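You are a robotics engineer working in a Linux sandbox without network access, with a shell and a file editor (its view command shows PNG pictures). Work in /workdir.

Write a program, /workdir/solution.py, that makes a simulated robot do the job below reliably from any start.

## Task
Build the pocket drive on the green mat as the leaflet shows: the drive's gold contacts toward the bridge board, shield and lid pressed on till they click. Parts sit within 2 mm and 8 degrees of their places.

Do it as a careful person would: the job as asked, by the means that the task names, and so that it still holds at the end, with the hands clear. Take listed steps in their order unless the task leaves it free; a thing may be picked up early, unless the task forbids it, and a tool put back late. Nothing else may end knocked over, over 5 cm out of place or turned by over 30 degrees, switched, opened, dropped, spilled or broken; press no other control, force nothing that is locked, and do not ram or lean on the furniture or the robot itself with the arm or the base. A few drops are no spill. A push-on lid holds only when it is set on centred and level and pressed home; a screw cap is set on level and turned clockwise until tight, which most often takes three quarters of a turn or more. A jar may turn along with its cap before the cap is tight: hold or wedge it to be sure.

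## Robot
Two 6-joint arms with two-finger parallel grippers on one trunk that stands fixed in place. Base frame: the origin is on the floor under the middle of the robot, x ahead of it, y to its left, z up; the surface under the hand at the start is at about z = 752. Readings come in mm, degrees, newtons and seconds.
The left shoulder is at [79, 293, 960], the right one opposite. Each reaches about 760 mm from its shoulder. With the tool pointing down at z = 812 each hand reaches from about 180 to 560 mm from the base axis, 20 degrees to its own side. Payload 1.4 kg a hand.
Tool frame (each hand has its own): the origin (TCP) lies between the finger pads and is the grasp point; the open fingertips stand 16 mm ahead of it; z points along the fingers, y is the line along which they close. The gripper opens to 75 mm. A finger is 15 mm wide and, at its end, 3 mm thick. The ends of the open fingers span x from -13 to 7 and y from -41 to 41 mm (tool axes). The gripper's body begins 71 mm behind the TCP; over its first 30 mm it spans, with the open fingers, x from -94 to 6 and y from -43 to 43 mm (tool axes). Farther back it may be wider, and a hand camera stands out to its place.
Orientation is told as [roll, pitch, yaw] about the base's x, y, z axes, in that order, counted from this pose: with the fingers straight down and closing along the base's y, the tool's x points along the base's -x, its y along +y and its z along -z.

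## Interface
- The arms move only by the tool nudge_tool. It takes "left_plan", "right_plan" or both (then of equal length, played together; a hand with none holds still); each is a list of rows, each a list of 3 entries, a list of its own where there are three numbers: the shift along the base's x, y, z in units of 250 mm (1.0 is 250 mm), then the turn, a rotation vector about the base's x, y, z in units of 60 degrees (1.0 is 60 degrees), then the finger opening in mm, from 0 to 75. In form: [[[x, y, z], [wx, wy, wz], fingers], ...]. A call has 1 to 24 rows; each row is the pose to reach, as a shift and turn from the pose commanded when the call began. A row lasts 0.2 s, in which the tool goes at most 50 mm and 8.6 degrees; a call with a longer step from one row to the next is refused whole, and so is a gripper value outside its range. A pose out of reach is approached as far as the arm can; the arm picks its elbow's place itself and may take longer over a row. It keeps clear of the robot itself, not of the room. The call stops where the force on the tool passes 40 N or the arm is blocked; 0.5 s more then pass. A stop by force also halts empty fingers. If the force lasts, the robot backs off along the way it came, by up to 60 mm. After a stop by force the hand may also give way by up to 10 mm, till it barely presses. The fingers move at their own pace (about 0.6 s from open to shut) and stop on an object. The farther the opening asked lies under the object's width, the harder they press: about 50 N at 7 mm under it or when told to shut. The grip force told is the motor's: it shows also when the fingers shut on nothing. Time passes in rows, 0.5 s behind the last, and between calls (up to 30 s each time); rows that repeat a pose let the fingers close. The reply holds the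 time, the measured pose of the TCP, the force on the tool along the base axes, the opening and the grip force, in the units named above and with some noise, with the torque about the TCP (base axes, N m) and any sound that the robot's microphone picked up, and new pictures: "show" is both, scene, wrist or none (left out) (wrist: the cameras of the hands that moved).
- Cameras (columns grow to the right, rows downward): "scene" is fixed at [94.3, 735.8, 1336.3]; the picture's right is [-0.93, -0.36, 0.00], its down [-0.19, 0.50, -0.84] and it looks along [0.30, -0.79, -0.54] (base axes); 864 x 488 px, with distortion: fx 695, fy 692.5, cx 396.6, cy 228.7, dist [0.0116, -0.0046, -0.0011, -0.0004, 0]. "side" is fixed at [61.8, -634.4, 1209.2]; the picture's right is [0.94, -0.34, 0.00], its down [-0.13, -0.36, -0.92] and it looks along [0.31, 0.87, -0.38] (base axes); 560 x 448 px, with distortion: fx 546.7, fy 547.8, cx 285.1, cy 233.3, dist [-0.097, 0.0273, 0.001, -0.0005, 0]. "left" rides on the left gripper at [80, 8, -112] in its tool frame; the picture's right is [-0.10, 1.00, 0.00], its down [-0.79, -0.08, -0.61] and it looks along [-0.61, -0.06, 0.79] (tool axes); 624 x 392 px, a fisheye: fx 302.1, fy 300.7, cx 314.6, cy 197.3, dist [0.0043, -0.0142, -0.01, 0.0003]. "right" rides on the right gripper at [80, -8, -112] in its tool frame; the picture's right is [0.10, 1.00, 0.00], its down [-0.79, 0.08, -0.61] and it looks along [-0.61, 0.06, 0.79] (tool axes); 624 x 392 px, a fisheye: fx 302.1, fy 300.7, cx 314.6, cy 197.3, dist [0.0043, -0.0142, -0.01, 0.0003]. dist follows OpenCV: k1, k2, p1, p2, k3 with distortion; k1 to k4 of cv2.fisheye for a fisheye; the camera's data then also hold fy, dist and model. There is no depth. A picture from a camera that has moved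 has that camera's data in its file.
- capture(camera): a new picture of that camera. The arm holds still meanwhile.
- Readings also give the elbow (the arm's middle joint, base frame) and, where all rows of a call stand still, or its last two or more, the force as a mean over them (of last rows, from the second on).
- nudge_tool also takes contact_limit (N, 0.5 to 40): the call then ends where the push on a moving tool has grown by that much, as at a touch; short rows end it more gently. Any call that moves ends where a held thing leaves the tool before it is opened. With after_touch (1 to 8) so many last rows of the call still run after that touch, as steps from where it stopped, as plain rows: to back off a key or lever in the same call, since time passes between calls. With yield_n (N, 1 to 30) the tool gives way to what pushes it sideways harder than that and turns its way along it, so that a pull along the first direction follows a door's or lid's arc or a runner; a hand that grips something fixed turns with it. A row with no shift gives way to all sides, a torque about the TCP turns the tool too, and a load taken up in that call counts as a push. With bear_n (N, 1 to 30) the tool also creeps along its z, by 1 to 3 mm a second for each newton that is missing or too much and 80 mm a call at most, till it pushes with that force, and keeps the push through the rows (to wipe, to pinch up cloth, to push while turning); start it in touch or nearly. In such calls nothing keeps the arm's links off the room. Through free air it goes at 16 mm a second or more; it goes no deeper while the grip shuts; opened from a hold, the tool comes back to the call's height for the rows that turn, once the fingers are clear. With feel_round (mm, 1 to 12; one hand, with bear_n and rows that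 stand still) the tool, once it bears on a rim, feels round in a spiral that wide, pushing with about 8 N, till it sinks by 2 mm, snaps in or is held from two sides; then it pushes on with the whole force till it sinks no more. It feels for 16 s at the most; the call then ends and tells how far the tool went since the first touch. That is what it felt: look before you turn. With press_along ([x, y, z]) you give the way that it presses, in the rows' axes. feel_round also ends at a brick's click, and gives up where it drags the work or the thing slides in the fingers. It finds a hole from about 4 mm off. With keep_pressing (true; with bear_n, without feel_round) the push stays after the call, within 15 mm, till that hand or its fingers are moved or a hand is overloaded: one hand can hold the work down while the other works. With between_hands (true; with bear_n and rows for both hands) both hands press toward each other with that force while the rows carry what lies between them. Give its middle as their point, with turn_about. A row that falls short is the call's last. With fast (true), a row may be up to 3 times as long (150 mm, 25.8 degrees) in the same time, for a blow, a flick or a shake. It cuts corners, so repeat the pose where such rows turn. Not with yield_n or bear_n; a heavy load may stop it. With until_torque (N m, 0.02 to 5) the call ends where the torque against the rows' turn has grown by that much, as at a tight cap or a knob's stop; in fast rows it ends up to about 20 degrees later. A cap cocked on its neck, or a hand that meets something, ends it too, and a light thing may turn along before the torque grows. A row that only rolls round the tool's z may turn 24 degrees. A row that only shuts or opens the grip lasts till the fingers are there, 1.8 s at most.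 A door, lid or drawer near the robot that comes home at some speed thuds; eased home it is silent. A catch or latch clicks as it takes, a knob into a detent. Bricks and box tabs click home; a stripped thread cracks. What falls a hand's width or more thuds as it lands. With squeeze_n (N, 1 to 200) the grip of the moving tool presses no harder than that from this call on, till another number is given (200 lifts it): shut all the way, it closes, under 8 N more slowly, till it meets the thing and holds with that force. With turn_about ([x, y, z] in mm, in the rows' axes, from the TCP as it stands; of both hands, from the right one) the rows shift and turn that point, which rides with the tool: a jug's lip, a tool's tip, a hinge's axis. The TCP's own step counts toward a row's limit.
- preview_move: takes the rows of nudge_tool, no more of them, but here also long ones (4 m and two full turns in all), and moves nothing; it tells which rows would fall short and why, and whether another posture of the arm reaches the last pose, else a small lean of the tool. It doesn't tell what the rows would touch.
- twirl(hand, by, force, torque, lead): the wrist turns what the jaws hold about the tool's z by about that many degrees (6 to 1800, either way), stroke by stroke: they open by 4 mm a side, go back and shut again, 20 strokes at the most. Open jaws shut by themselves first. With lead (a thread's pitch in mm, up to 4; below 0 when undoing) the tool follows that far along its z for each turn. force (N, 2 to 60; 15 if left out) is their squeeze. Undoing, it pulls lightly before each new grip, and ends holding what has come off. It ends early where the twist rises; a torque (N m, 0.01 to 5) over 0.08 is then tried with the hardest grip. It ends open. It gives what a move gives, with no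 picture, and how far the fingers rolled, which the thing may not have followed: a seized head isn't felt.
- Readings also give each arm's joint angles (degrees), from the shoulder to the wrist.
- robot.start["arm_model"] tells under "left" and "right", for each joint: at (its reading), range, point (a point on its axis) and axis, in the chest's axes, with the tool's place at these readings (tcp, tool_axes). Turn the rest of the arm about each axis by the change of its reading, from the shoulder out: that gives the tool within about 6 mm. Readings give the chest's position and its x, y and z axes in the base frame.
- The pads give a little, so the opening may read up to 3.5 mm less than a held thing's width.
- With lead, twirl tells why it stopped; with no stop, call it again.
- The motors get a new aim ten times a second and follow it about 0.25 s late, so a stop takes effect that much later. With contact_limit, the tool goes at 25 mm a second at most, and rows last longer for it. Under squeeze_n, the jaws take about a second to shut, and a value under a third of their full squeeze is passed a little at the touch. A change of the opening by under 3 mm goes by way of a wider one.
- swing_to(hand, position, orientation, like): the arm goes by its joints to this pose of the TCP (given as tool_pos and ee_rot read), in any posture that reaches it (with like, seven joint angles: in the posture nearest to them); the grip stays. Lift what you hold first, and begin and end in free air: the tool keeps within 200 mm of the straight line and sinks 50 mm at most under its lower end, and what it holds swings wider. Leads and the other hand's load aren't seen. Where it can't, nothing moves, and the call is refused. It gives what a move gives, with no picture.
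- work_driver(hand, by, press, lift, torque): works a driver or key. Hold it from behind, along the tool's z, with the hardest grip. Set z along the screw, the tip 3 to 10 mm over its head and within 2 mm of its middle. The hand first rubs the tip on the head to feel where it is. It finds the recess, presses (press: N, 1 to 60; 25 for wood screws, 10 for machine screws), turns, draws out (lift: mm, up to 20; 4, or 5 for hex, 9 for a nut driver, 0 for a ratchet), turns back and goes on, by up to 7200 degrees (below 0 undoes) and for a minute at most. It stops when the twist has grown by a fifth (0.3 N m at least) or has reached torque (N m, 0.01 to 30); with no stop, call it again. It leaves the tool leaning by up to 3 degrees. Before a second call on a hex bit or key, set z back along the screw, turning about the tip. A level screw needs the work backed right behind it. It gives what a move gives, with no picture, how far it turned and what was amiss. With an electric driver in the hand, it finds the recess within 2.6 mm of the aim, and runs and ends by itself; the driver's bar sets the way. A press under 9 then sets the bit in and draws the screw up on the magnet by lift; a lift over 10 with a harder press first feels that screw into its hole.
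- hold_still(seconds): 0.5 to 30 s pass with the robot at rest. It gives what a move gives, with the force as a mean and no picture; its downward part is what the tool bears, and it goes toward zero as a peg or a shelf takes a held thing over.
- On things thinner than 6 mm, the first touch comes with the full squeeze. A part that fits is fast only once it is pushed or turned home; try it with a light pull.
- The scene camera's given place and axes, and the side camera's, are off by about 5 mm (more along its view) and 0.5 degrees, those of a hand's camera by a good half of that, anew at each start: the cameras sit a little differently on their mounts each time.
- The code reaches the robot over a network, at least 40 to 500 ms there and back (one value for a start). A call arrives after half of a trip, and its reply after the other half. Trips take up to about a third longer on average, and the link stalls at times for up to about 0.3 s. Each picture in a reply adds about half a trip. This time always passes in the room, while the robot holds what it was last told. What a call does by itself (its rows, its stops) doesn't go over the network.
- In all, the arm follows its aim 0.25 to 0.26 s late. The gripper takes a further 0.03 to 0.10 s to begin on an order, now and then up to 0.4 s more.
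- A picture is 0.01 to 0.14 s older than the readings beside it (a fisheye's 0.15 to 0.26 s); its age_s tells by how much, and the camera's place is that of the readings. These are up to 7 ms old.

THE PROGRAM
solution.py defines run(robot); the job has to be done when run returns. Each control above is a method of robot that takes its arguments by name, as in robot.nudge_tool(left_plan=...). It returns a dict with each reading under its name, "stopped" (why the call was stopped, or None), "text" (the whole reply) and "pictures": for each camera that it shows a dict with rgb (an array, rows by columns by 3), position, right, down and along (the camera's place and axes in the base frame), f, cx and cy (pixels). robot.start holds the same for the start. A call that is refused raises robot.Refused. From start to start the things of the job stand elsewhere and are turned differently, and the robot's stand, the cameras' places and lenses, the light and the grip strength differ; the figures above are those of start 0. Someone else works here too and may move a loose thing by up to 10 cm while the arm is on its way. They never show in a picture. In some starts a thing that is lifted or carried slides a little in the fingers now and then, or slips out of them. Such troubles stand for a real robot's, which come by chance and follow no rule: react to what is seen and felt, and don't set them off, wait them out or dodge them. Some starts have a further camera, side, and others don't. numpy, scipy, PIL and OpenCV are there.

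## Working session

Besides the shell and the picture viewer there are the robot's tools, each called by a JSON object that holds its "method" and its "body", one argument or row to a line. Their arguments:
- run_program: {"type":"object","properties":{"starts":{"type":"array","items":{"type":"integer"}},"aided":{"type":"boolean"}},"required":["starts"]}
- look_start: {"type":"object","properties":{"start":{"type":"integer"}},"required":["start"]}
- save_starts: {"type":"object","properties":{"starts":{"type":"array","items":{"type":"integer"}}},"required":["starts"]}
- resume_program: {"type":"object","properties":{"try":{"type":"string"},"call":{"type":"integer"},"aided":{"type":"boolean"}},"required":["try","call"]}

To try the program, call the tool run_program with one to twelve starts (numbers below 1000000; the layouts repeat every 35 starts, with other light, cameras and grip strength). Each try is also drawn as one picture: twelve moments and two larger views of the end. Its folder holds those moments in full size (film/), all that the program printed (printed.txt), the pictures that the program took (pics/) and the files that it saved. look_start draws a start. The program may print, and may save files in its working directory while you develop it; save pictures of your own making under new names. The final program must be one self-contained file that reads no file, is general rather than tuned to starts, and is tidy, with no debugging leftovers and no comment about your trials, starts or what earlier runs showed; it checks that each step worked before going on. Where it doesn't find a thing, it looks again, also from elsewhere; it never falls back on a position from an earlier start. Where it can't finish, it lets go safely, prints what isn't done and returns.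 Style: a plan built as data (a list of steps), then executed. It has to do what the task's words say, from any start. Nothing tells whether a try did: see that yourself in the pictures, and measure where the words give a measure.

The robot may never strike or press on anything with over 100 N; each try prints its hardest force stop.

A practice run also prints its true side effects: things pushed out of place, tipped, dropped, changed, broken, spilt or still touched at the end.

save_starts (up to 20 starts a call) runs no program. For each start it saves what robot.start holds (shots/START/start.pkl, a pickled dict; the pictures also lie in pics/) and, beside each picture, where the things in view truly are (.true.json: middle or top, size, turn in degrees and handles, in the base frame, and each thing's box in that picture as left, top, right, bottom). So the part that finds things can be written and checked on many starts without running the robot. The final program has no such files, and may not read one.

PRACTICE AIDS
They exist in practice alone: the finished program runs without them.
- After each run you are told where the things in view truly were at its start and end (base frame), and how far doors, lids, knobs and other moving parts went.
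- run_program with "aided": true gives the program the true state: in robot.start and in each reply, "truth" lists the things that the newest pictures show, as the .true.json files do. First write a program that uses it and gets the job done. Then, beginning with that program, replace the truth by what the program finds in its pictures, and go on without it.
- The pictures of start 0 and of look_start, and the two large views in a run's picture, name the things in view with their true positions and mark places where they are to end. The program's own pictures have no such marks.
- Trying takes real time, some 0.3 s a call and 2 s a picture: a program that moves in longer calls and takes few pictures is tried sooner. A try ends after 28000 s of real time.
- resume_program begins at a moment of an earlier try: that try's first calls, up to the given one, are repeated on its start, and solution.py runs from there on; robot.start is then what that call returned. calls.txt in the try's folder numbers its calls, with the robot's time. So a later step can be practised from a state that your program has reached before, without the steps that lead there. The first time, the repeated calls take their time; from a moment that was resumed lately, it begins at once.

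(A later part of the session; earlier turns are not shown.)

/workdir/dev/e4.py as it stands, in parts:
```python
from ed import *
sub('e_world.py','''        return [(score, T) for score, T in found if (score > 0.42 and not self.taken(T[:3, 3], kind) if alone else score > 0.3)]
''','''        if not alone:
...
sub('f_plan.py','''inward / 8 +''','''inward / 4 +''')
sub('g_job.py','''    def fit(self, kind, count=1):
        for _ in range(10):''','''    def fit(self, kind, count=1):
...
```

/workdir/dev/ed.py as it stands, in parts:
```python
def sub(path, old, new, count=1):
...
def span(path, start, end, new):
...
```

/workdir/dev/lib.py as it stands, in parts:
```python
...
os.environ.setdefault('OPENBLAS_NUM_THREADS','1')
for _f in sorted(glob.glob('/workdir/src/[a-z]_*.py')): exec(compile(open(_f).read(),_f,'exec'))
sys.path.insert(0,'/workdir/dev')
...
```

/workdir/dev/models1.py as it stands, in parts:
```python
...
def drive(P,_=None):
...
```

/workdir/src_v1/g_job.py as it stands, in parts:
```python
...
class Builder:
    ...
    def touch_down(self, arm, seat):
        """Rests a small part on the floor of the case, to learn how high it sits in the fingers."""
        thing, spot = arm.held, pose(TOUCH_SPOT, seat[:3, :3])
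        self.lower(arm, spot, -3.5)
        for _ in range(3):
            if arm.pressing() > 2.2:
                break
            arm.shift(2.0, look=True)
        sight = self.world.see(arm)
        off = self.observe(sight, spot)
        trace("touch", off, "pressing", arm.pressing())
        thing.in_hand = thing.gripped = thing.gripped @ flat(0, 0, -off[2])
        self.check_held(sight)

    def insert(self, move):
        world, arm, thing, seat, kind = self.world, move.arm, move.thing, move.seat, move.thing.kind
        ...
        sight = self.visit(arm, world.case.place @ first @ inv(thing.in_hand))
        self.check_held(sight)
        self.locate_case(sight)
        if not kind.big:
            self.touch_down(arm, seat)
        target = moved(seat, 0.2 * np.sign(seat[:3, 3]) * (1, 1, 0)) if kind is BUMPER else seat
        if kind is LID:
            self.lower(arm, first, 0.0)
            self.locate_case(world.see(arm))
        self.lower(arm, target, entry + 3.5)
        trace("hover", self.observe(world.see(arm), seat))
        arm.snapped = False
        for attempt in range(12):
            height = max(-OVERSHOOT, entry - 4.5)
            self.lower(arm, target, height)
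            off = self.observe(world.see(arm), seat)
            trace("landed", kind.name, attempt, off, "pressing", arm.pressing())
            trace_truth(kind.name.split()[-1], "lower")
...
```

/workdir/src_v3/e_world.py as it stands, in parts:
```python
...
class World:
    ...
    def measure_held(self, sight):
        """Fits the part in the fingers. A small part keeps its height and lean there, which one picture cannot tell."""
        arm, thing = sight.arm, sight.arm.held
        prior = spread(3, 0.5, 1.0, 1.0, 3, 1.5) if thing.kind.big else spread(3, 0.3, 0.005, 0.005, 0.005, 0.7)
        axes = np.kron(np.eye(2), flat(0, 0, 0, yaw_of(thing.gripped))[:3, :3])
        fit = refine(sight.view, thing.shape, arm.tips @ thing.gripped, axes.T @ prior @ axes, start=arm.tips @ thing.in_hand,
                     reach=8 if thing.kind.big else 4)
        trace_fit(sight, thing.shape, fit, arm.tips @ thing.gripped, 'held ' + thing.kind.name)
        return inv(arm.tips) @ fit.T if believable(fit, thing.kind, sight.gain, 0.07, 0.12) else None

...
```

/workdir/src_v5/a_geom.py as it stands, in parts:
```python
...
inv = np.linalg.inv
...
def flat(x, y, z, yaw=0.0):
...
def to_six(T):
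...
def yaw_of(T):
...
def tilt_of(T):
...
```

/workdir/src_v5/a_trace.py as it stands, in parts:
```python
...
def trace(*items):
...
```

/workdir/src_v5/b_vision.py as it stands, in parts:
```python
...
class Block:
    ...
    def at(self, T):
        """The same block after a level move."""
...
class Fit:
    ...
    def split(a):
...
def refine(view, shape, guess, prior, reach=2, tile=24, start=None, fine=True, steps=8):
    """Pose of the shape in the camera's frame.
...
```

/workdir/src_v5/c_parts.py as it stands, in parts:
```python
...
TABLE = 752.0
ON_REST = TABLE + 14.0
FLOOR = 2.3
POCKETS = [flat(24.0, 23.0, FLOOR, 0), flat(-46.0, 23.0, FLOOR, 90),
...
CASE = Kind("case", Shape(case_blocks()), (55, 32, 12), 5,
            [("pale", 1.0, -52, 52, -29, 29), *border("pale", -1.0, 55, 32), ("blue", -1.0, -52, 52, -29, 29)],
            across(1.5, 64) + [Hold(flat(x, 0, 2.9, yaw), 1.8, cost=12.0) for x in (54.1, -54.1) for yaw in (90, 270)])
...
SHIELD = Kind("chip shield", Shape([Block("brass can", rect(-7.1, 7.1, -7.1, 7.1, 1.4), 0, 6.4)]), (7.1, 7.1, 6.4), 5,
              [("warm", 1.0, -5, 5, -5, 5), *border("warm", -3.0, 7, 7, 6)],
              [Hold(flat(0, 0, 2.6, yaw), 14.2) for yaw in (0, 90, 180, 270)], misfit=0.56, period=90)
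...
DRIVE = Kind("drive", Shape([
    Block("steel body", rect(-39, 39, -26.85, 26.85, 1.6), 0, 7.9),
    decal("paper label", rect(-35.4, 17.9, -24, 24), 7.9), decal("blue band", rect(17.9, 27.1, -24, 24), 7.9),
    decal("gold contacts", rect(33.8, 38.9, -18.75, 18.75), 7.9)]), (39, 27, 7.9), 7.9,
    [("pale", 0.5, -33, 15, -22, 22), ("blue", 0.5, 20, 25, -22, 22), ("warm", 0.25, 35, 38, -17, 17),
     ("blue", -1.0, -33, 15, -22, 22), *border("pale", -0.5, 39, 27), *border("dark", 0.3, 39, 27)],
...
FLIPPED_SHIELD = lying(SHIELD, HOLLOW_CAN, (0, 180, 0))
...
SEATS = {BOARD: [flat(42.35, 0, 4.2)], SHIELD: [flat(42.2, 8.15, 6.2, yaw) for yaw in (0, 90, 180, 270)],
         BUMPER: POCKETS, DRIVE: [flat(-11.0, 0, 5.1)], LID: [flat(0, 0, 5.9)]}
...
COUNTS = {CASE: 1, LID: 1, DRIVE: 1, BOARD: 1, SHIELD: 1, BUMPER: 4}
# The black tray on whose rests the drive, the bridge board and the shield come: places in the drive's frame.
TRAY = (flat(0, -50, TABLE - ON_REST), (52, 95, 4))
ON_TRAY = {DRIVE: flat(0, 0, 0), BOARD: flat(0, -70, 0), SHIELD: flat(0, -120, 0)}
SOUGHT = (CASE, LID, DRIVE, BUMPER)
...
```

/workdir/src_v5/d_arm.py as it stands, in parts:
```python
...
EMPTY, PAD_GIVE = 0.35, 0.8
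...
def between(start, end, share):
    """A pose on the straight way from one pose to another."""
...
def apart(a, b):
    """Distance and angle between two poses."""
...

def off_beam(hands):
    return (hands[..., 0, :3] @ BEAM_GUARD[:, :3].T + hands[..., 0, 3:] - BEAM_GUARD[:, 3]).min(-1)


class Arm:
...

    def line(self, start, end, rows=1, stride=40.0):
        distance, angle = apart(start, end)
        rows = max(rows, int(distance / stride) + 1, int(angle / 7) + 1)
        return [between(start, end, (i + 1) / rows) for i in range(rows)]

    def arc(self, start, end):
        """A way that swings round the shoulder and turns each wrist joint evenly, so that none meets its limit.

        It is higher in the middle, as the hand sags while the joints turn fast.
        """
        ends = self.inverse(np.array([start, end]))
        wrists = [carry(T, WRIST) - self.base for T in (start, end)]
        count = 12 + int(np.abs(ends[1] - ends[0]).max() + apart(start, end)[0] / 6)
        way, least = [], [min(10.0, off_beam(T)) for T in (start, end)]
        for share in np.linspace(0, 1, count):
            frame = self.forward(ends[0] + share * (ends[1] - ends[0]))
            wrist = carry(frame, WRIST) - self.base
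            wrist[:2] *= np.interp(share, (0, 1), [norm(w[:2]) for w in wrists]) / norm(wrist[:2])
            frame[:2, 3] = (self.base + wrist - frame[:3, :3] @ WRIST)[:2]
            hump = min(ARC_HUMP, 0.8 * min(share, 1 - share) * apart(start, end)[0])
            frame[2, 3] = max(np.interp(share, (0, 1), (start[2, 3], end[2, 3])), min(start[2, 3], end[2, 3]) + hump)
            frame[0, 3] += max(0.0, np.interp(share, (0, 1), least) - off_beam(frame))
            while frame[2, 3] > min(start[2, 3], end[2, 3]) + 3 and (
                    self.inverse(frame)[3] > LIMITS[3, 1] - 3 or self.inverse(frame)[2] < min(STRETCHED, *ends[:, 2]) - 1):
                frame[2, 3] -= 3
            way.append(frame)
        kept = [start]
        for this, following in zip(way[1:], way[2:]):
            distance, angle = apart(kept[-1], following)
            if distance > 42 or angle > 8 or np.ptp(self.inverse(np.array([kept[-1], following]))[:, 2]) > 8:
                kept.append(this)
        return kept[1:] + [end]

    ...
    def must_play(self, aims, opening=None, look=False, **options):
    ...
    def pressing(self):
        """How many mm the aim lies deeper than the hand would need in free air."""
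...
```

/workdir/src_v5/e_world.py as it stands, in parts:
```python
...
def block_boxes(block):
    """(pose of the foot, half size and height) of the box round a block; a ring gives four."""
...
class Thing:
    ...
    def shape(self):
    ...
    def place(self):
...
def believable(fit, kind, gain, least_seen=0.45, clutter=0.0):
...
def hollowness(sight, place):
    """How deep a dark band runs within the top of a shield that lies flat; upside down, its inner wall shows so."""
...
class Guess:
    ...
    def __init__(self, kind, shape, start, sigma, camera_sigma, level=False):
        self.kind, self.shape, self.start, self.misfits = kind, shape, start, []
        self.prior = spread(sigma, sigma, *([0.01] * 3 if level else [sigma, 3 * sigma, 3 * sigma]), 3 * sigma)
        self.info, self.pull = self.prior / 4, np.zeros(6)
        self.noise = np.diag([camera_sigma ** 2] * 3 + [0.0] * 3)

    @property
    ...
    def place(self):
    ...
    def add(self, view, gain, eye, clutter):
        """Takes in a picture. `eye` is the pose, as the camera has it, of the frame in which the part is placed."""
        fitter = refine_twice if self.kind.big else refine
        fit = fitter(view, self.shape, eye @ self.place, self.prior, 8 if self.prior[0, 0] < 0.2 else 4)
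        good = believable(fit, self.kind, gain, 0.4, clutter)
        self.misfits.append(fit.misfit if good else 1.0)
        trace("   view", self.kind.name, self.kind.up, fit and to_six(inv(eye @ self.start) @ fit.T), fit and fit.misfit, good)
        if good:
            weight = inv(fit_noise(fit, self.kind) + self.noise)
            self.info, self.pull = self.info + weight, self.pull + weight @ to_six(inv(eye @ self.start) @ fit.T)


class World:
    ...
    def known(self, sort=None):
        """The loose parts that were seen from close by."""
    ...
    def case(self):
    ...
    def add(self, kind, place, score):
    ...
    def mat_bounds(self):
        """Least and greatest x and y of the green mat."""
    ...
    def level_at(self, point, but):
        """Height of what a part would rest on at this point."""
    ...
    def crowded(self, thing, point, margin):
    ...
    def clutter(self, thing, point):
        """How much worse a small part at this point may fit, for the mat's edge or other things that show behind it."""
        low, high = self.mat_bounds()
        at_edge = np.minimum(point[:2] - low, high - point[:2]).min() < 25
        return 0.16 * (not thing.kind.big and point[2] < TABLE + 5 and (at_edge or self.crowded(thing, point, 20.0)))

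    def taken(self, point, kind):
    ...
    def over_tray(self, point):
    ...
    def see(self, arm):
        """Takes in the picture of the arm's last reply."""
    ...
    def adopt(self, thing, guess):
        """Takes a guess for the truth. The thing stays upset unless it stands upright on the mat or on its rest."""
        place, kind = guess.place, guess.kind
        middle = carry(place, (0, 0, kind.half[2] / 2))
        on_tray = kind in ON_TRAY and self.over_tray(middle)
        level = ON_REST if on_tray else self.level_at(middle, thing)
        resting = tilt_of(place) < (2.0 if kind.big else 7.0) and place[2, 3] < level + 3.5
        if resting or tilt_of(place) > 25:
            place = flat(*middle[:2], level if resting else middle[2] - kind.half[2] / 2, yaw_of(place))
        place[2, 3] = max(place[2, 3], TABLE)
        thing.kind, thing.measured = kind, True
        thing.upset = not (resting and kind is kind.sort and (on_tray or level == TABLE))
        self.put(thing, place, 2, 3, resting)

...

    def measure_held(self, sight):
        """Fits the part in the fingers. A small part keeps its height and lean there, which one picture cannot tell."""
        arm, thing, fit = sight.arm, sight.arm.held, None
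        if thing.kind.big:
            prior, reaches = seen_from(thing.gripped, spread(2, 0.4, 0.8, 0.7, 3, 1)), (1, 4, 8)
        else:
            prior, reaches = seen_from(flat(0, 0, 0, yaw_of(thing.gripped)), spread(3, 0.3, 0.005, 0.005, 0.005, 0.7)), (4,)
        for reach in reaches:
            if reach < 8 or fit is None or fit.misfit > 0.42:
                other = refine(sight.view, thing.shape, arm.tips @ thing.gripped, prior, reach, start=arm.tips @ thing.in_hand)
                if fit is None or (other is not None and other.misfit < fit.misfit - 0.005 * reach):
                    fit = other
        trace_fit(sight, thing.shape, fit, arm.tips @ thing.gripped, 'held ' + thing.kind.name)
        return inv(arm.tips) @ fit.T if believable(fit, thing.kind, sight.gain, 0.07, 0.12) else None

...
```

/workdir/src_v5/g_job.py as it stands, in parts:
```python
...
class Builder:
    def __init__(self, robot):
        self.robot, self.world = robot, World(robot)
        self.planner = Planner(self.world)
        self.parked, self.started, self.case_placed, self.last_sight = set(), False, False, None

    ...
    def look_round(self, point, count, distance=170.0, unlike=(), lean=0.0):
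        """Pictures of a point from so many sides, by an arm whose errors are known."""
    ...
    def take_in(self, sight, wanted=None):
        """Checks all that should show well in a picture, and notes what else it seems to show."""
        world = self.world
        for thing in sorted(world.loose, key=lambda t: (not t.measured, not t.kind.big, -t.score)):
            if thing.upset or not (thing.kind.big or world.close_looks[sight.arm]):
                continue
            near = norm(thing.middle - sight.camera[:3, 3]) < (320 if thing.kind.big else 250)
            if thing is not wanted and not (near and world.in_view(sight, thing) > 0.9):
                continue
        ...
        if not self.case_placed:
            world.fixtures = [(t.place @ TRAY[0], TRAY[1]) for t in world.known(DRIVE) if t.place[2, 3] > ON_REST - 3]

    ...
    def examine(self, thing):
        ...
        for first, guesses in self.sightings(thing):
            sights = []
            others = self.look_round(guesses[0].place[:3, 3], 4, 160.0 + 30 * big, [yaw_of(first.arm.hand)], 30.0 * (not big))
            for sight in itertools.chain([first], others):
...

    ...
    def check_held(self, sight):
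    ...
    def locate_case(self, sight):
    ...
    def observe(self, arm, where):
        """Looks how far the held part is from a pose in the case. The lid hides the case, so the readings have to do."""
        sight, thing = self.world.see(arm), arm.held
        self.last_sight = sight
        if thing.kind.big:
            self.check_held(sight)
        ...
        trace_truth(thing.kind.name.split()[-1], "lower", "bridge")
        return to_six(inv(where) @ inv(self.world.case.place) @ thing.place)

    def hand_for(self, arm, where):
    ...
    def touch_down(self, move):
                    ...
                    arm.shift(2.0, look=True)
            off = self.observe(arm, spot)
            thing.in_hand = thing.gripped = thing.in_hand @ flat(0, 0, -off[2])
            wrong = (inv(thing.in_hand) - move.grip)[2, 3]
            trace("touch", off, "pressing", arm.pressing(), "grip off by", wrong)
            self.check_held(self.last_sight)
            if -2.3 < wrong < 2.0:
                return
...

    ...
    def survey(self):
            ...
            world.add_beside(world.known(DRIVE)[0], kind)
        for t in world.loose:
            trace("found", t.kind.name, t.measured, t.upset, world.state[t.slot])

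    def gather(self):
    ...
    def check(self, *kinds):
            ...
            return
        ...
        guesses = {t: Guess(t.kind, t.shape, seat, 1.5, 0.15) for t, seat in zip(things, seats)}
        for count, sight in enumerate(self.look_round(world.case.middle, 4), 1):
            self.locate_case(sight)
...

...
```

```bash
cd /workdir && cat src/b_vision.py
```

```text
# ---------------------------------------------------------------- pictures and model fitting

SIDE_SHADE = 0.42


class View:
    """One picture with its lens and the camera pose that came with it."""

    def __init__(self, picture):
        self.rgb = np.ascontiguousarray(picture["rgb"][..., :3])
        self.height, self.width = self.rgb.shape[:2]
        self.focal = np.array([picture["f"], picture.get("fy", picture["f"])], float)
        self.centre = np.array([picture["cx"], picture["cy"]], float)
        self.dist = np.array(picture.get("dist", np.zeros(5)), float)
        self.fisheye = picture.get("model") == "fisheye"
        axes = np.column_stack([picture[k] for k in ("right", "down", "along")])
        self.hidden, self.smaller = None, {}
        self.told = pose(picture["position"], Rotation.from_matrix(axes).as_matrix())

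    def shrunk(self, factor):
        if factor == 1:
            return self
        if factor not in self.smaller:
            small = self.smaller[factor] = copy.copy(self)
            small.width, small.height = self.width // factor, self.height // factor
            small.rgb = cv2.resize(self.rgb[:small.height * factor, :small.width * factor],
                                   (small.width, small.height), interpolation=cv2.INTER_AREA)
            small.focal, small.centre = self.focal / factor, (self.centre + 0.5) / factor - 0.5
            if self.hidden is not None:
                small.hidden = cv2.resize(self.hidden.astype(np.float32), (small.width, small.height),
                                          interpolation=cv2.INTER_AREA) > 0.2
        return self.smaller[factor]

    def masked(self, hidden):
        """The same picture with these pixels left out of all fits."""
        other = copy.copy(self)
        other.hidden = hidden if self.hidden is None else hidden | self.hidden
        other.smaller = {}
        return other

    def _bend(self, angle):
        k, a2 = self.dist, angle * angle
        return 1 + a2 * (k[0] + a2 * (k[1] + a2 * (k[2] + a2 * k[3])))

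    def _warp(self, xy):
        k1, k2, p1, p2, k3 = self.dist
        x, y = xy[..., 0], xy[..., 1]
        r2 = x * x + y * y
        gain = 1 + r2 * (k1 + r2 * (k2 + r2 * k3))
        return np.stack([x * gain + 2 * p1 * x * y + p2 * (r2 + 2 * x * x),
                         y * gain + 2 * p2 * x * y + p1 * (r2 + 2 * y * y)], -1)

    def project(self, points):
        """Pixels of points given in the camera's frame."""
        xy, z = points[..., :2], points[..., 2]
        if self.fisheye:
            r = np.hypot(xy[..., 0], xy[..., 1]) + 1e-6
            angle = np.minimum(np.arctan2(r, z), 1.4)
            xy = xy * (angle * self._bend(angle) / r)[..., None]
        else:
            xy = self._warp(np.clip(xy / np.maximum(z, 1.0)[..., None], -1.2, 1.2))
        return xy * self.focal + self.centre

    def rays(self, pixels):
        bent = (np.asarray(pixels, float) - self.centre) / self.focal
        if self.fisheye:
            r = np.hypot(bent[..., 0], bent[..., 1]) + 1e-9
            angle = r
            for _ in range(4):
                angle = r / self._bend(angle)
            return np.concatenate([bent * (np.sin(angle) / r)[..., None], np.cos(angle)[..., None]], -1)
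        xy = bent
        for _ in range(5):
            xy = xy + bent - self._warp(xy)
        return np.concatenate([xy, np.ones_like(xy[..., :1])], -1)

    def inside(self, pixels, border=2):
        u, v = pixels[..., 0], pixels[..., 1]
        ok = (u >= border) & (v >= border) & (u < self.width - border) & (v < self.height - border)
        if self.fisheye:
            ok &= np.hypot(u - self.centre[0], v - self.centre[1]) < 0.48 * self.width
        return ok

    def on_plane(self, camera, pixels, height):
        """Where the rays of these pixels meet a level plane."""
        rays = self.rays(pixels) @ camera[:3, :3].T
        return camera[:3, 3] + rays * ((height - camera[2, 3]) / np.minimum(rays[..., 2:], -1e-3))


def rect(x0, x1, y0, y1, radius=0.0):
    x0, x1, y0, y1 = min(x0, x1), max(x0, x1), min(y0, y1), max(y0, y1)
    corners = [(x1 - radius, y1 - radius), (x0 + radius, y1 - radius),
               (x0 + radius, y0 + radius), (x1 - radius, y0 + radius)]
    steps = (0, 30, 60, 90) if radius else (0,)
    return np.array([(x + radius * math.cos(math.radians(90 * i + a)), y + radius * math.sin(math.radians(90 * i + a)))
                     for i, (x, y) in enumerate(corners) for a in steps])


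def disc(x, y, radius):
    angles = np.radians(np.arange(15, 360, 30))
    return np.column_stack([x + radius * np.cos(angles), y + radius * np.sin(angles)])


@dataclass
class Block:
    """An upright prism; `top` tapers it, `hole` makes it a ring. The name's first word is its material."""
    name: str
    outline: np.ndarray
    z0: float
    z1: float
    top: np.ndarray = None
    hole: np.ndarray = None

    def at(self, T):
        """The same block after a level move."""
        outline, top, hole = (None if ring is None else ring @ T[:2, :2].T + T[:2, 3]
                              for ring in (self.outline, self.top, self.hole))
        return Block(self.name, outline, self.z0 + T[2, 3], self.z1 + T[2, 3], top, hole)


class Shape:
    """Blocks cut into level slices, so that drawing from the bottom up hides what has to be hidden.

    `stance` may lean the whole.
    """

    def __init__(self, blocks, stance=pose()):
        self.blocks = blocks
        self.names = ["ground"]
        faces = []
        levels = sorted({round(z, 3) for b in blocks for z in (b.z0, b.z1)})
        for block in blocks:
            top = block.outline if block.top is None else block.top
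            rings = [(block.outline, top)] + ([] if block.hole is None else [(block.hole[::-1],) * 2])
            cuts = [z for z in levels if block.z0 - 1e-3 <= z <= block.z1 + 1e-3]
            for low, high in zip(cuts, cuts[1:]):
                for foot, head in rings:
                    under, over = (self._ring(foot + (head - foot) * (z - block.z0) / (block.z1 - block.z0), z)
                                   for z in (low, high))
                    for i in range(len(foot)):
                        quad = np.array([under[i - 1], under[i], over[i], over[i - 1]])
                        normal = np.cross(quad[1] - quad[0], quad[3] - quad[0])
                        side = round(math.atan2(normal[1], normal[0]) / (math.pi / 2)) % 4
                        faces.append(([quad], normal / norm(normal), high, f"{block.name.split()[0]} side {side}"))
            faces.append(([self._ring(head, block.z1) for _, head in rings], np.array([0, 0, 1.0]),
                          block.z1 + 0.002, f"{block.name} top"))
        faces = [([carry(stance, loop) for loop in f[0]], stance[:3, :3] @ f[1], *f[2:]) for f in faces]
        self.names += sorted({f[3] for f in faces})
        self.label = np.array([self.names.index(f[3]) for f in faces] + [0])
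        stuffs = sorted({name.split()[0] for name in self.names})
        self.shading = np.array([[(SIDE_SHADE if "side" in name else 1.0) * (name.split()[0] == stuff)
                                  for stuff in stuffs] for name in self.names], np.float32)
        self.normal = np.array([f[1] for f in faces])
        self.middle = np.array([f[0][0].mean(0) for f in faces])
        self.rank = np.array([f[2] for f in faces])
        self.span = np.array([(f[0][0][:, 2].min(), f[0][0][:, 2].max()) for f in faces])
        points, self.loops, count = [], [], 0
        for face in faces:
            self.loops.append([])
            for loop in face[0]:
                points.append(self._dense(loop))
                self.loops[-1].append(slice(count, count + len(points[-1])))
                count += len(points[-1])
        self.points = np.vstack(points)

    @staticmethod
    def _ring(outline, z):
        return np.column_stack([outline, np.full(len(outline), z)])

    @staticmethod
    def _dense(loop):
        return np.vstack([np.linspace(a, b, int(norm(b - a) / 9) + 1, endpoint=False)
                          for a, b in zip(loop, np.roll(loop, -1, 0))])

    def draw(self, view, T, box, zoom):
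        """Numbers of the faces in drawing order for each sample of the box, and that order."""
        eye = inv(T)[:3, 3] - self.middle
        front = np.flatnonzero((eye * self.normal).sum(1) > 0)
        order = front[np.lexsort((-norm(eye[front], axis=1), self.rank[front]))]
        pixels = (view.project(carry(T, self.points)) - box[:2] + 0.5) * zoom - 0.5
        fixed = np.round(pixels * 16).astype(np.int32)
        canvas = np.zeros((box[3] * zoom, box[2] * zoom), np.uint16)
        for number, face in enumerate(order, 1):
            cv2.fillPoly(canvas, [fixed[s] for s in self.loops[face]], number, cv2.LINE_8, 4)
        return canvas, np.r_[-1, order]

    def cover(self, view, T, grow=0):
        canvas, _ = self.draw(view, T, np.array([0, 0, view.width, view.height]), 1)
        return cv2.dilate((canvas > 0).astype(np.uint8), np.ones((2 * grow + 1,) * 2, np.uint8)) > 0


@dataclass
class Fit:
    T: np.ndarray
    info: np.ndarray
    misfit: float = 1.0
    seen: float = 0.0
    colours: dict = None
    explained: float = 0.0


def compare(view, shape, T, blur, merge, tile, sharp):
    """Draws the shape with the face colours that suit the picture best, and gives the misfit and its slope."""
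    pixels = view.project(carry(T, shape.points))
    share = view.inside(pixels).mean()
    pad = 3 + 2 * blur
    low = np.maximum(pixels.min(0) - pad, 0).astype(int)
    size = (np.minimum(pixels.max(0) + pad, (view.width, view.height)) - low).astype(int) + 1
    if share < 0.15 or size.min() < 6:
        return None
    tiles = np.maximum(np.round(size / tile), 1).astype(int)
    edge = -(-size // tiles)
    w, h = edge * tiles
    box = np.r_[low, w, h]
    zoom = 4 if w * h > 6000 or merge else 6
    canvas, order = shape.draw(view, T, box, zoom)
    used, compact = np.unique(shape.label[order], return_inverse=True)
    cells = (np.arange(h * zoom)[:, None] // zoom * w + np.arange(w * zoom) // zoom) * len(used)
    cover = np.bincount((cells + compact[canvas]).ravel(), minlength=w * h * len(used))
    cover = cover.reshape(h, w, -1).astype(np.float32) / zoom ** 2
    if len(used) < 2:
        return None
    shading = shape.shading[used]
    shading = shading[:, shading.any(0)]
    if merge:
        cover, shading = cover @ shading, np.eye(shading.shape[1], dtype=np.float32)
    cover = cv2.GaussianBlur(cover, (0, 0), math.hypot(blur, sharp))

    u, v = np.meshgrid(np.arange(w) + low[0], np.arange(h) + low[1])
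    valid = view.inside(np.dstack([u, v]))
    u, v = np.minimum(u, view.width - 1), np.minimum(v, view.height - 1)
    if view.hidden is not None:
        valid &= ~view.hidden[v, u]
    mass = cv2.GaussianBlur(valid.astype(np.float32), (0, 0), blur)
    image = cv2.GaussianBlur(view.rgb[v, u] * valid[..., None].astype(np.float32), (0, 0), blur)
    image /= np.maximum(mass, 1e-3)[..., None]
    du, dv = (cv2.Sobel(cover, -1, i, 1 - i, ksize=1, scale=0.5) for i in (1, 0))
    near = np.einsum("ijk,ijk->ij", du, du) + np.einsum("ijk,ijk->ij", dv, dv) > (0.012 / (blur + 1)) ** 2
    weight = near * valid * np.clip(2 * mass - 1, 0, 1)
    if weight.sum() < 40:
        return None

    # Each pixel moves with the point of the uppermost face around it.
    uppermost = cv2.dilate(canvas[zoom // 2::zoom, zoom // 2::zoom], np.ones((5, 5), np.uint8))
    face = order[uppermost][near]
    eye = inv(T)
    rays = view.rays(np.column_stack([u[near], v[near]])) @ eye[:3, :3].T
    slant = np.minimum((rays * shape.normal[face]).sum(1), -1e-4)
    z = eye[2, 3] + rays[:, 2] * ((shape.middle[face] - eye[:3, 3]) * shape.normal[face]).sum(1) / slant
    z = np.where(face < 0, shape.span.mean(), np.clip(z, *shape.span[face].T))
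    points = eye[:3, 3] + rays * ((z - eye[2, 3]) / np.minimum(rays[:, 2], -1e-3))[:, None]
    seen_at = carry(T, points)
    origin = view.project(seen_at)
    shifts = np.stack([view.project(seen_at + 0.01 * T[:3, k]) - origin for k in range(3)], 1) * 100
    flow = np.zeros((h, w, 2, 6), np.float32)
    flow[near] = np.concatenate([shifts.transpose(0, 2, 1),
                                 np.radians(np.cross(points[:, None], shifts.transpose(0, 2, 1)))], -1)

    def split(a):
        a = a.reshape(tiles[1], edge[1], tiles[0], edge[0], -1).transpose(0, 2, 1, 3, 4)
        return a.reshape(tiles.prod(), edge.prod(), -1)

    busy = split(weight).sum((1, 2)) > 3
    A, du, dv, image, flow, base = (split(a)[busy].astype(np.float32) for a in (cover, du, dv, image, flow, weight))
    weight = base
    ridge, slack = (np.eye(n, dtype=np.float32) for n in shading.shape)
    for _ in range(2):
        Aw = (A * weight).transpose(0, 2, 1)
        gram, pull = Aw @ A, Aw @ image
        mean = (image * weight).sum((0, 1)) / weight.sum()
        shaded = shading @ np.linalg.solve(shading.T @ gram.sum(0) @ shading + 0.1 * slack,
                                           shading.T @ pull.sum(0) + 0.1 * mean)
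        overall = np.linalg.solve(gram.sum(0) + ridge, pull.sum(0) + shaded)
        colours = np.linalg.solve(gram + 3 * ridge, pull + 3 * overall)
        rest = image - A @ colours
        scatter = (rest * weight).reshape(-1, 3).T @ rest.reshape(-1, 3) / weight.sum()
        white = np.linalg.cholesky(inv(scatter + np.eye(3) * (1 + 0.03 * np.trace(scatter)))).astype(np.float32)
        weight = base / (1 + np.square(rest @ white).sum(-1, keepdims=True) / 8)
    colours, odd = colours @ white, rest @ white
    slope = -((du @ colours)[..., None] * flow[:, :, None, :6] + (dv @ colours)[..., None] * flow[:, :, None, 6:])
    slope = slope.reshape(len(A), -1, 18)
    slope -= A @ np.linalg.solve(gram + 3 * ridge, Aw @ slope)
    slope = slope.reshape(-1, 6)
    scaled = slope * np.repeat(weight.ravel(), 3)[:, None] / (12 * (blur ** 2 + sharp ** 2))
    plain = image - (image * base).sum(1, keepdims=True) / base.sum(1, keepdims=True)
    fit = Fit(T, (scaled.T @ slope).astype(float),
              misfit=float(np.sqrt((rest ** 2 * base).sum() / (plain ** 2 * base).sum())),
              seen=float(share * base.sum() / near.sum()),
              colours={} if merge else {shape.names[k]: (c, float(n)) for k, c, n in zip(used, overall, (A * base).sum((0, 1)))},
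              explained=float(((plain ** 2 - rest ** 2) * base).sum()))
    return fit, (scaled.T @ odd.ravel()).astype(float)


def refine(view, shape, guess, prior, reach=2, tile=24, start=None, fine=True, steps=8):
    """Pose of the shape in the camera's frame.

    `prior` tells how firmly the guess holds, in the shape's axes; `reach` is how many pixels it may be off.
    """
    T, fit = guess if start is None else start, None
    stages = [(k, 1.0, True) for k in (8, 4, 2, 1) if 2 * k <= reach] + [(1, 0.6, False)] * fine
    for factor, blur, merge in stages:
        small = view.shrunk(factor)
        for _ in range(steps):
            result = compare(small, shape, T, blur, merge, 2 * tile if merge else tile, 0.4 + 0.5 / factor)
            if result is None:
                if factor == 1:
                    return None
                break
            fit, pull = result
            step = np.linalg.solve(fit.info + prior, pull - prior @ to_six(inv(guess) @ T))
            change = np.abs(small.project(carry(T @ from_six(step), shape.points[::7]))
                            - small.project(carry(T, shape.points[::7]))).max()
            T = T @ from_six(step * min(1.0, 2.5 / max(change, 1e-6)))
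            if change < (0.3 if merge else 0.1):
                break
    fit.T = T
    return fit


def refine_twice(view, shape, guess, prior, reach, start=None):
    """As `refine`. A fit that comes out much nearer or farther than the guess has to beat one from the guessed depth."""
    fit = refine(view, shape, guess, prior, reach, start=start)
    if fit is None:
        return None
    off, eye, top = inv(guess) @ fit.T, inv(guess)[:3, 3], shape.span.max()
    ray = carry(off, (0, 0, top)) - eye
    if abs(ray[2] + eye[2] - top) < 0.02 * eye[2]:
        return fit
    spot = eye + ray * (top - eye[2]) / ray[2]
    other = refine(view, shape, guess, prior, 4, start=guess @ flat(*spot[:2], 0, yaw_of(off)))
    return other if other is not None and other.misfit < fit.misfit else fit
```

```bash
cd /workdir/dev && cat > e1.py <<'EOF'
from ed import *
sub('c_parts.py','''# The black tray on whose rests the drive, the bridge board and the shield come: places in the drive's frame.
TRAY = (flat(0, -50, TABLE - ON_REST), (52, 95, 4))
''','''# The black tray on which the drive, the bridge board and the shield come: its plate and rests, in the drive's frame.
TRAY = [(flat(0, y, TABLE - ON_REST), half) for y, half in ((-50, (52, 95, 6)), (-70, (5, 15, 14)), (-120, (4, 4, 14)))]
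''')
sub('c_parts.py','ON_REST = TABLE + 14.0\n','ON_PLATE, ON_REST = TABLE + 6.0, TABLE + 14.0\n')
sub('g_job.py','''            world.fixtures = [(t.place @ TRAY[0], TRAY[1]) for t in world.known(DRIVE) if t.place[2, 3] > ON_REST - 3]''',
'''            world.fixtures = [(t.place @ T, half) for t in world.known(DRIVE) if t.place[2, 3] > ON_REST - 3 for T, half in TRAY]''')
sub('e_world.py','''        on_tray = kind in ON_TRAY and self.over_tray(middle)
        level = ON_REST if on_tray else self.level_at(middle, thing)
        resting = tilt_of(place) < (2.0 if kind.big else 7.0) and place[2, 3] < level + 3.5
''','''        levels = [self.level_at(middle, thing)] + [ON_PLATE, ON_REST] * bool(self.over_tray(middle))
        level = min(levels, key=lambda level: abs(level - place[2, 3]))
        resting = tilt_of(place) < (2.0 if kind.big else 7.0) and abs(max(place[2, 3], TABLE) - level) < 3.5
''')
sub('e_world.py','''(on_tray or level == TABLE))''','''(level == TABLE or (level == ON_REST and kind in ON_TRAY)))''')
sub('e_world.py','''        """How much worse a small part at this point may fit, for the mat's edge or other things that show behind it."""
        low, high = self.mat_bounds()
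        at_edge = np.minimum(point[:2] - low, high - point[:2]).min() < 25
        return 0.16 * (not thing.kind.big and point[2] < TABLE + 5 and (at_edge or self.crowded(thing, point, 20.0)))
''','''        """How much worse a part at this point may fit, for what is in it, the mat's edge, or things that show behind it."""
        if thing.kind.big:
            return 0.1 * (thing.kind is CASE and bool(self.fitted))
        low, high = self.mat_bounds()
        at_edge = np.minimum(point[:2] - low, high - point[:2]).min() < 25
        return 0.16 * (point[2] < TABLE + 5 and (at_edge or self.crowded(thing, point, 20.0)))
''')
EOF
python e1.py && cd .. && grep -n "fixtures\|ON_REST" src/*.py | cut -c1-170; ./build.sh
```

```text
src/c_parts.py:6:ON_PLATE, ON_REST = TABLE + 6.0, TABLE + 14.0
src/c_parts.py:193:TRAY = [(flat(0, y, TABLE - ON_REST), half) for y, half in ((-50, (52, 95, 6)), (-70, (5, 15, 14)), (-120, (4, 4, 14)))]
src/e_world.py:173:        self.loose, self.fitted, self.fixtures = [], [], []
src/e_world.py:298:        boxes = list(self.fixtures)
src/e_world.py:329:        return hits(np.array([[(*point[:2], TABLE)]]), self.fixtures, 0.0)[0]
src/e_world.py:391:            for score, place in self.candidates(view, camera, gain, kind, ON_REST if kind in ON_TRAY else TABLE):
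src/e_world.py:497:        levels = [self.level_at(middle, thing)] + [ON_PLATE, ON_REST] * bool(self.over_tray(middle))
src/e_world.py:504:        thing.upset = not (resting and kind is kind.sort and (level == TABLE or (level == ON_REST and kind in ON_TRAY)))
src/g_job.py:116:            world.fixtures = [(t.place @ T, half) for t in world.known(DRIVE) if t.place[2, 3] > ON_REST - 3 for T, half in TRAY]
2603 solution.py
```

```bash
cd /workdir && grep -n "trace" src/[b-z]_*.py | sed -E 's/ +/ /g' | cut -c1-150
```

```text
src/b_vision.py:277: white = np.linalg.cholesky(inv(scatter + np.eye(3) * (1 + 0.03 * np.trace(scatter)))).astype(np.float32)
src/d_arm.py:222: trace_call(self, aims[count - 1], reply)
src/e_world.py:100: trace("board end", misfits)
src/e_world.py:157: trace(" view", self.kind.name, self.kind.up, fit and to_six(inv(eye @ self.start) @ fit.T), fit and fit.misfit, good)
src/e_world.py:253: trace("update", thing.kind.name, to_six(inv(self._expect(sight, thing, self.state)[0]) @ fit.T), surprise @ weight @ surprise, fit
src/e_world.py:363: trace("tips", arm.name, self.tip_fits[arm][-1], fit.misfit)
src/e_world.py:414: reach = 2 * sight.view.focal[0] * math.sqrt(np.trace(doubt[:3, :3])) / norm(T[:3, 3])
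src/e_world.py:416: trace_fit(sight, thing.shape, fit, T, 'measure ' + thing.kind.name)
src/e_world.py:425: trace("not measured", thing.kind.name, fit and (fit.misfit, fit.seen, tinted(fit, sight.gain)))
src/e_world.py:447: trace("identify", kind.name, guess[:2, 3], fit and (fit.misfit, fit.seen, tinted(fit, sight.gain)))
src/e_world.py:450: trace_fit(sight, thing.shape, fit, fit.T, 'hunt ' + thing.kind.name)
src/e_world.py:480: trace("search", kind.name, kind.up, guess[:3, 3], level, fit and (fit.misfit, fit.seen, tinted(fit, sight.gain)))
src/e_world.py:547: trace_fit(sight, thing.shape, fit, arm.tips @ thing.gripped, 'held ' + thing.kind.name)
src/g_job.py:202: trace("examined", thing.kind.name, LIES[best.kind.sort].index(best.kind), [(LIES[g.kind.sort].index(g.kind), np.array(g.misfits)) fo
src/g_job.py:203: trace_truth(thing.kind.name.split()[-1])
src/g_job.py:225: trace("pick", thing.kind.name, to_six(thing.place), "moved", distance, angle)
src/g_job.py:226: trace_truth(thing.kind.name.split()[-1])
src/g_job.py:231: trace("move", move.arm.name, move.thing.kind.name, to_six(move.pick), to_six(move.goal), move.cost, move.seat is not None)
src/g_job.py:242: trace("drag", arm.name, to_state(top), shift)
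src/g_job.py:250: trace_truth(thing.kind.name.split()[-1])
src/g_job.py:263: trace("gripped", off, arm.width, move.width)
src/g_job.py:314: trace_truth(thing.kind.name.split()[-1], "lower", "bridge")
src/g_job.py:337: trace("touch", off, "pressing", arm.pressing(), "grip off by", wrong)
src/g_job.py:360: trace("landed", kind.name, off, "pressing", arm.pressing())
src/g_job.py:365: trace("deeper", off, "pressing", arm.pressing())
src/g_job.py:376: trace("drive hover", edge, off)
src/g_job.py:381: trace("hooked", off, height_at(off, edge), "pressing", arm.pressing())
src/g_job.py:384: trace("slid in", off, height_at(off, edge), height_at(off, -edge), "pressing", arm.pressing())
src/g_job.py:387: trace("laid", off, "pressing", arm.pressing())
src/g_job.py:398: trace("lid hover", self.observe(arm, hooked))
src/g_job.py:401: trace("hooked", off, height_at(off, edge), "pressing", arm.pressing())
src/g_job.py:404: trace("laid", off, "pressing", arm.pressing())
src/g_job.py:420: trace("hover", self.observe(arm, seat))
src/g_job.py:455: trace("found", t.kind.name, t.measured, t.upset, world.state[t.slot])
src/g_job.py:513: trace("checked", thing.kind.name, off, sizes[1], thing.checked)
src/g_job.py:516: trace_truth("bumper", "bridge", "drive", "shield")
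src/g_job.py:543: trace_truth(kind.name.split()[-1], "lower", "bridge")
src/g_job.py:618: trace("=====", name)
src/g_job.py:623: import traceback; trace("TROUBLE", trouble, "" if isinstance(trouble, Trouble) else "CRASH " + traceback.format_exc())
```

```bash
cd /workdir/dev && cat > e2.py <<'EOF'
from ed import *
sub('g_job.py','''        trace("lid hover", self.observe(arm, hooked))
''','''        self.check_held(self.world.see(arm))
''')
sub('g_job.py','''                trace("hover", self.observe(arm, seat))
''','''                self.locate_case(world.see(arm))
''')
sub('g_job.py','''        self.last_sight = sight
''','')
sub('g_job.py','''        self.parked, self.started, self.case_placed, self.last_sight = set(), False, False, None''','''        self.parked, self.started, self.case_placed = set(), False, False''')
sub('g_job.py','''        return to_six(inv(where) @ inv(self.world.case.place) @ thing.place)
''','''        return self.offset(thing, where)

    def offset(self, thing, where):
        return to_six(inv(self.world.case.place @ where) @ thing.place)
''')
sub('g_job.py','''            off = self.observe(arm, spot)
            thing.in_hand = thing.gripped = thing.in_hand @ flat(0, 0, -off[2])
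            wrong = (inv(thing.in_hand) - move.grip)[2, 3]
            trace("touch", off, "pressing", arm.pressing(), "grip off by", wrong)
            self.check_held(self.last_sight)
''','''            sight = self.world.see(arm)
            self.locate_case(sight)
            thing.in_hand = thing.gripped = thing.in_hand @ flat(0, 0, -self.offset(thing, spot)[2])
            wrong = (inv(thing.in_hand) - move.grip)[2, 3]
            trace("touch", "pressing", arm.pressing(), "grip off by", wrong)
            self.check_held(sight)
''')
sub('e_world.py','''        self.noise = np.diag([camera_sigma ** 2] * 3 + [0.0] * 3)
''','''        self.noise, self.reach = np.diag([camera_sigma ** 2] * 3 + [0.0] * 3), 8 if sigma > 2 else 4
''')
sub('e_world.py','self.prior, 8 if self.prior[0, 0] < 0.2 else 4)','self.prior, self.reach)')
sub('g_job.py','''        for t in world.loose:
            trace("found", t.kind.name, t.measured, t.upset, world.state[t.slot])
''','''        trace_found(world)
''')
sub('g_job.py','''            import traceback; trace("TROUBLE", trouble, "" if isinstance(trouble, Trouble) else "CRASH " + traceback.format_exc())
''','''            trace_trouble(trouble)
''')
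open('/workdir/src/a_trace.py','a').write('''

def trace_found(world):
    for t in world.loose:
        trace("found", t.kind.name, t.measured, t.upset, world.state[t.slot])


def trace_trouble(trouble):
    import traceback
    trace("TROUBLE", trouble, "" if isinstance(trouble, Trouble) else "CRASH " + traceback.format_exc())
''')
EOF
python e2.py && cat > tidy.py <<'EOF'
"""Writes the program without its tracing to the given file, and lists names that are not used."""
import ast, glob, sys, re, collections
text = "".join(open(f).read() for f in sorted(glob.glob('/workdir/src/[a-z]_*.py')) if 'a_trace' not in f)
lines = text.split("\n")
for node in ast.walk(ast.parse(text)):
    if isinstance(node, ast.Expr) and isinstance(node.value, ast.Call) and getattr(node.value.func, 'id', '').startswith('trace'):
        for i in range(node.lineno - 1, node.end_lineno): lines[i] = None
text = "\n".join(l for l in lines if l is not None)
text = re.sub(r"\n+(# -{40,} )", r"\n\n\n\1", text)
tree = ast.parse(text)
open(sys.argv[1], 'w').write(text)
used = collections.Counter()
defined = set()
for node in ast.walk(tree):
    if isinstance(node, ast.Name):
        (defined.add(node.id) if isinstance(node.ctx, ast.Store) else used.update([node.id]))
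    elif isinstance(node, ast.Attribute):
        (defined.add(node.attr) if isinstance(node.ctx, ast.Store) else used.update([node.attr]))
    elif isinstance(node, (ast.FunctionDef, ast.ClassDef)): defined.add(node.name)
    elif isinstance(node, ast.alias): defined.add(node.asname or node.name)
print("unused:", sorted(n for n in defined if not used[n] and not n.startswith('__') and n not in ('_', 'run')))
for f in ast.walk(tree):
    if isinstance(f, ast.FunctionDef):
        loads = {n.id for n in ast.walk(f) if isinstance(n, ast.Name) and isinstance(n.ctx, ast.Load)}
        names = {n.id for n in ast.walk(f) if isinstance(n, ast.Name) and isinstance(n.ctx, ast.Store)} | {a.arg for a in f.args.args}
        if names - loads - {'_'}: print("unused in", f.name, names - loads - {'_'})
print(len(text.split("\n")), "lines; longest", max(map(len, text.split("\n"))), "; over 125:", sum(len(l) > 125 for l in text.split("\n")), "; trace left:", len(re.findall(r"(?<!np\.)trace", text)))
EOF
python tidy.py /workdir/dev/final_preview.py
```

```text
unused: ['on_plane']
unused in line {'self'}
unused in measure_held {'self'}
unused in check {'count'}
2516 lines; longest 134 ; over 125: 10 ; trace left: 0
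```

```bash
cd /workdir/dev && cat > e3.py <<'EOF'
from ed import *
import re
span('b_vision.py','''
    def on_plane(self''','''

def rect(''','')
sub('g_job.py','for count, sight in enumerate(self.look_round(world.case.middle, 4), 1):','for sight in self.look_round(world.case.middle, 4):')
span('d_arm.py','''    def line(self, start''','''    def arc(self''','')
sub('d_arm.py','''def off_beam(hands):''','''def line(start, end, rows=1, stride=40.0):
    distance, angle = apart(start, end)
    rows = max(rows, int(distance / stride) + 1, int(angle / 7) + 1)
    return [between(start, end, (i + 1) / rows) for i in range(rows)]


def off_beam(hands):''')
for f in ('d_arm.py','g_job.py'):
    p='/workdir/src/'+f; s=open(p).read(); s=re.sub(r'\b(self|arm)\.line\(','line(',s); open(p,'w').write(s)
sub('e_world.py','''    def measure_held(self, sight):''','''    @staticmethod
    def measure_held(sight):''')
EOF
python e3.py && python tidy.py /workdir/dev/final_preview.py && awk 'length>125{print FILENAME":"FNR": "$0}' final_preview.py | cut -c1-190; grep -n "line" ../src/a_trace.py | head -3; sed -n 78,88p ../src/b_vision.py
```

```text
unused: []
2513 lines; longest 134 ; over 125: 10 ; trace left: 0
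final_preview.py:362:               colours={} if merge else {shape.names[k]: (c, float(n)) for k, c, n in zip(used, overall, (A * base).sum((0, 1)))},
final_preview.py:633:     stripes = cv2.morphologyEx((values > 0.3).astype(np.uint8), cv2.MORPH_OPEN, np.ones((length, 1), np.uint8), borderValue=0)
final_preview.py:956:         self.must_play(rise + way, [self.opening] * len(rise) + [self.opening if opening is None else opening] * len(way), True)
final_preview.py:1445:             if not believable(fit, kind, sight.gain, clutter=self.clutter(thing, guess[:3, 3]) - 0.07 * (not thing.measured)):
final_preview.py:1540:                 other = refine(sight.view, thing.shape, arm.tips @ thing.gripped, prior, reach, start=arm.tips @ thing.in_hand)
final_preview.py:1715:         blocks = self.world.case.shape.blocks + [b.at(T) for k in earlier for T in SEATS[k][:COUNTS[k]] for b in k.shape.blocks]
final_preview.py:2023:             world.fixtures = [(t.place @ T, half) for t in world.known(DRIVE) if t.place[2, 3] > ON_REST - 3 for T, half in TRAY]
final_preview.py:2096:             others = self.look_round(guesses[0].place[:3, 3], 4, 160.0 + 30 * big, [yaw_of(first.arm.hand)], 30.0 * (not big))
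final_preview.py:2108:                 best.kind = FLIPPED_SHIELD if np.median([hollowness(sight, best.place) for sight in sights]) > 0.2 else SHIELD
final_preview.py:2452:             if arm.held is not None and (arm.opening > 0 or arm.dropped_at is not None or arm.width < max(EMPTY, arm.held_width / 8)):
9:            return np.array2string(item, precision=2, suppress_small=True, max_line_width=200)
21:    odd = [line for line in reply["text"].split("\n") if not line.startswith(("left", "right", "clock", "chest", "force stops")) or "reach" in line]
        u, v = pixels[..., 0], pixels[..., 1]
        ok = (u >= border) & (v >= border) & (u < self.width - border) & (v < self.height - border)
        if self.fisheye:
            ok &= np.hypot(u - self.centre[0], v - self.centre[1]) < 0.48 * self.width
        return ok


def rect(x0, x1, y0, y1, radius=0.0):
    x0, x1, y0, y1 = min(x0, x1), max(x0, x1), min(y0, y1), max(y0, y1)
    corners = [(x1 - radius, y1 - radius), (x0 + radius, y1 - radius),
               (x0 + radius, y0 + radius), (x1 - radius, y0 + radius)]
```

```bash
cd /workdir/dev && cat > e4.py <<'EOF'
from ed import *
sub('b_vision.py','''    fit = Fit(T, (scaled.T @ slope).astype(float),''','''    faces = zip(used, overall, (A * base).sum((0, 1)))
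    fit = Fit(T, (scaled.T @ slope).astype(float),''')
sub('b_vision.py','''{shape.names[k]: (c, float(n)) for k, c, n in zip(used, overall, (A * base).sum((0, 1)))},''','''{shape.names[k]: (colour, float(area)) for k, colour, area in faces},''')
sub('c_parts.py','''    stripes = cv2.morphologyEx((values > 0.3).astype(np.uint8), cv2.MORPH_OPEN, np.ones((length, 1), np.uint8), borderValue=0)''',
'''    stripe = np.ones((length, 1), np.uint8)
    stripes = cv2.morphologyEx((values > 0.3).astype(np.uint8), cv2.MORPH_OPEN, stripe, borderValue=0)''')
sub('d_arm.py','''        self.must_play(rise + way, [self.opening] * len(rise) + [self.opening if opening is None else opening] * len(way), True)''',
'''        openings = [self.opening] * len(rise) + [self.opening if opening is None else opening] * len(way)
        self.must_play(rise + way, openings, look=True)''')
sub('e_world.py','''            if not believable(fit, kind, sight.gain, clutter=self.clutter(thing, guess[:3, 3]) - 0.07 * (not thing.measured)):''',
'''            clutter = self.clutter(thing, guess[:3, 3]) - 0.07 * (not thing.measured)
            if not believable(fit, kind, sight.gain, clutter=clutter):''')
sub('e_world.py','''                other = refine(sight.view, thing.shape, arm.tips @ thing.gripped, prior, reach, start=arm.tips @ thing.in_hand)''',
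'''                other = refine(sight.view, thing.shape, gripped, prior, reach, start=arm.tips @ thing.in_hand)''')
sub('e_world.py','''        arm, thing, fit = sight.arm, sight.arm.held, None
''','''        arm, thing = sight.arm, sight.arm.held
        gripped, fit = arm.tips @ thing.gripped, None
''')
sub('f_plan.py','''        blocks = self.world.case.shape.blocks + [b.at(T) for k in earlier for T in SEATS[k][:COUNTS[k]] for b in k.shape.blocks]
        boxes = [box for block in blocks for box in block_boxes(block)]''','''        to_come = [block.at(T) for k in earlier for T in SEATS[k][:COUNTS[k]] for block in k.shape.blocks]
        boxes = [box for block in self.world.case.shape.blocks + to_come for box in block_boxes(block)]''')
sub('g_job.py','''            world.fixtures = [(t.place @ T, half) for t in world.known(DRIVE) if t.place[2, 3] > ON_REST - 3 for T, half in TRAY]''',
'''            drives = [t for t in world.known(DRIVE) if t.place[2, 3] > ON_REST - 3]
            world.fixtures = [(drive.place @ T, half) for drive in drives for T, half in TRAY]''')
sub('g_job.py','''            sights = []
            others = self.look_round(guesses[0].place[:3, 3], 4, 160.0 + 30 * big, [yaw_of(first.arm.hand)], 30.0 * (not big))''',
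'''            sights, (distance, lean) = [], (190.0, 0.0) if big else (160.0, 30.0)
            others = self.look_round(guesses[0].place[:3, 3], 4, distance, [yaw_of(first.arm.hand)], lean)''')
sub('g_job.py','''                best.kind = FLIPPED_SHIELD if np.median([hollowness(sight, best.place) for sight in sights]) > 0.2 else SHIELD''',
'''                hollow = np.median([hollowness(sight, best.place) for sight in sights]) > 0.2
                best.kind = FLIPPED_SHIELD if hollow else SHIELD''')
sub('g_job.py','''            if arm.held is not None and (arm.opening > 0 or arm.dropped_at is not None or arm.width < max(EMPTY, arm.held_width / 8)):''',
'''            gone = arm.opening > 0 or arm.dropped_at is not None or arm.width < max(EMPTY, arm.held_width / 8)
            if arm.held is not None and gone:''')
EOF
python e4.py && python tidy.py /workdir/dev/final_preview.py && cd .. && ./build.sh
```

```text
unused: []
2521 lines; longest 125 ; over 125: 0 ; trace left: 0
2620 solution.py
```

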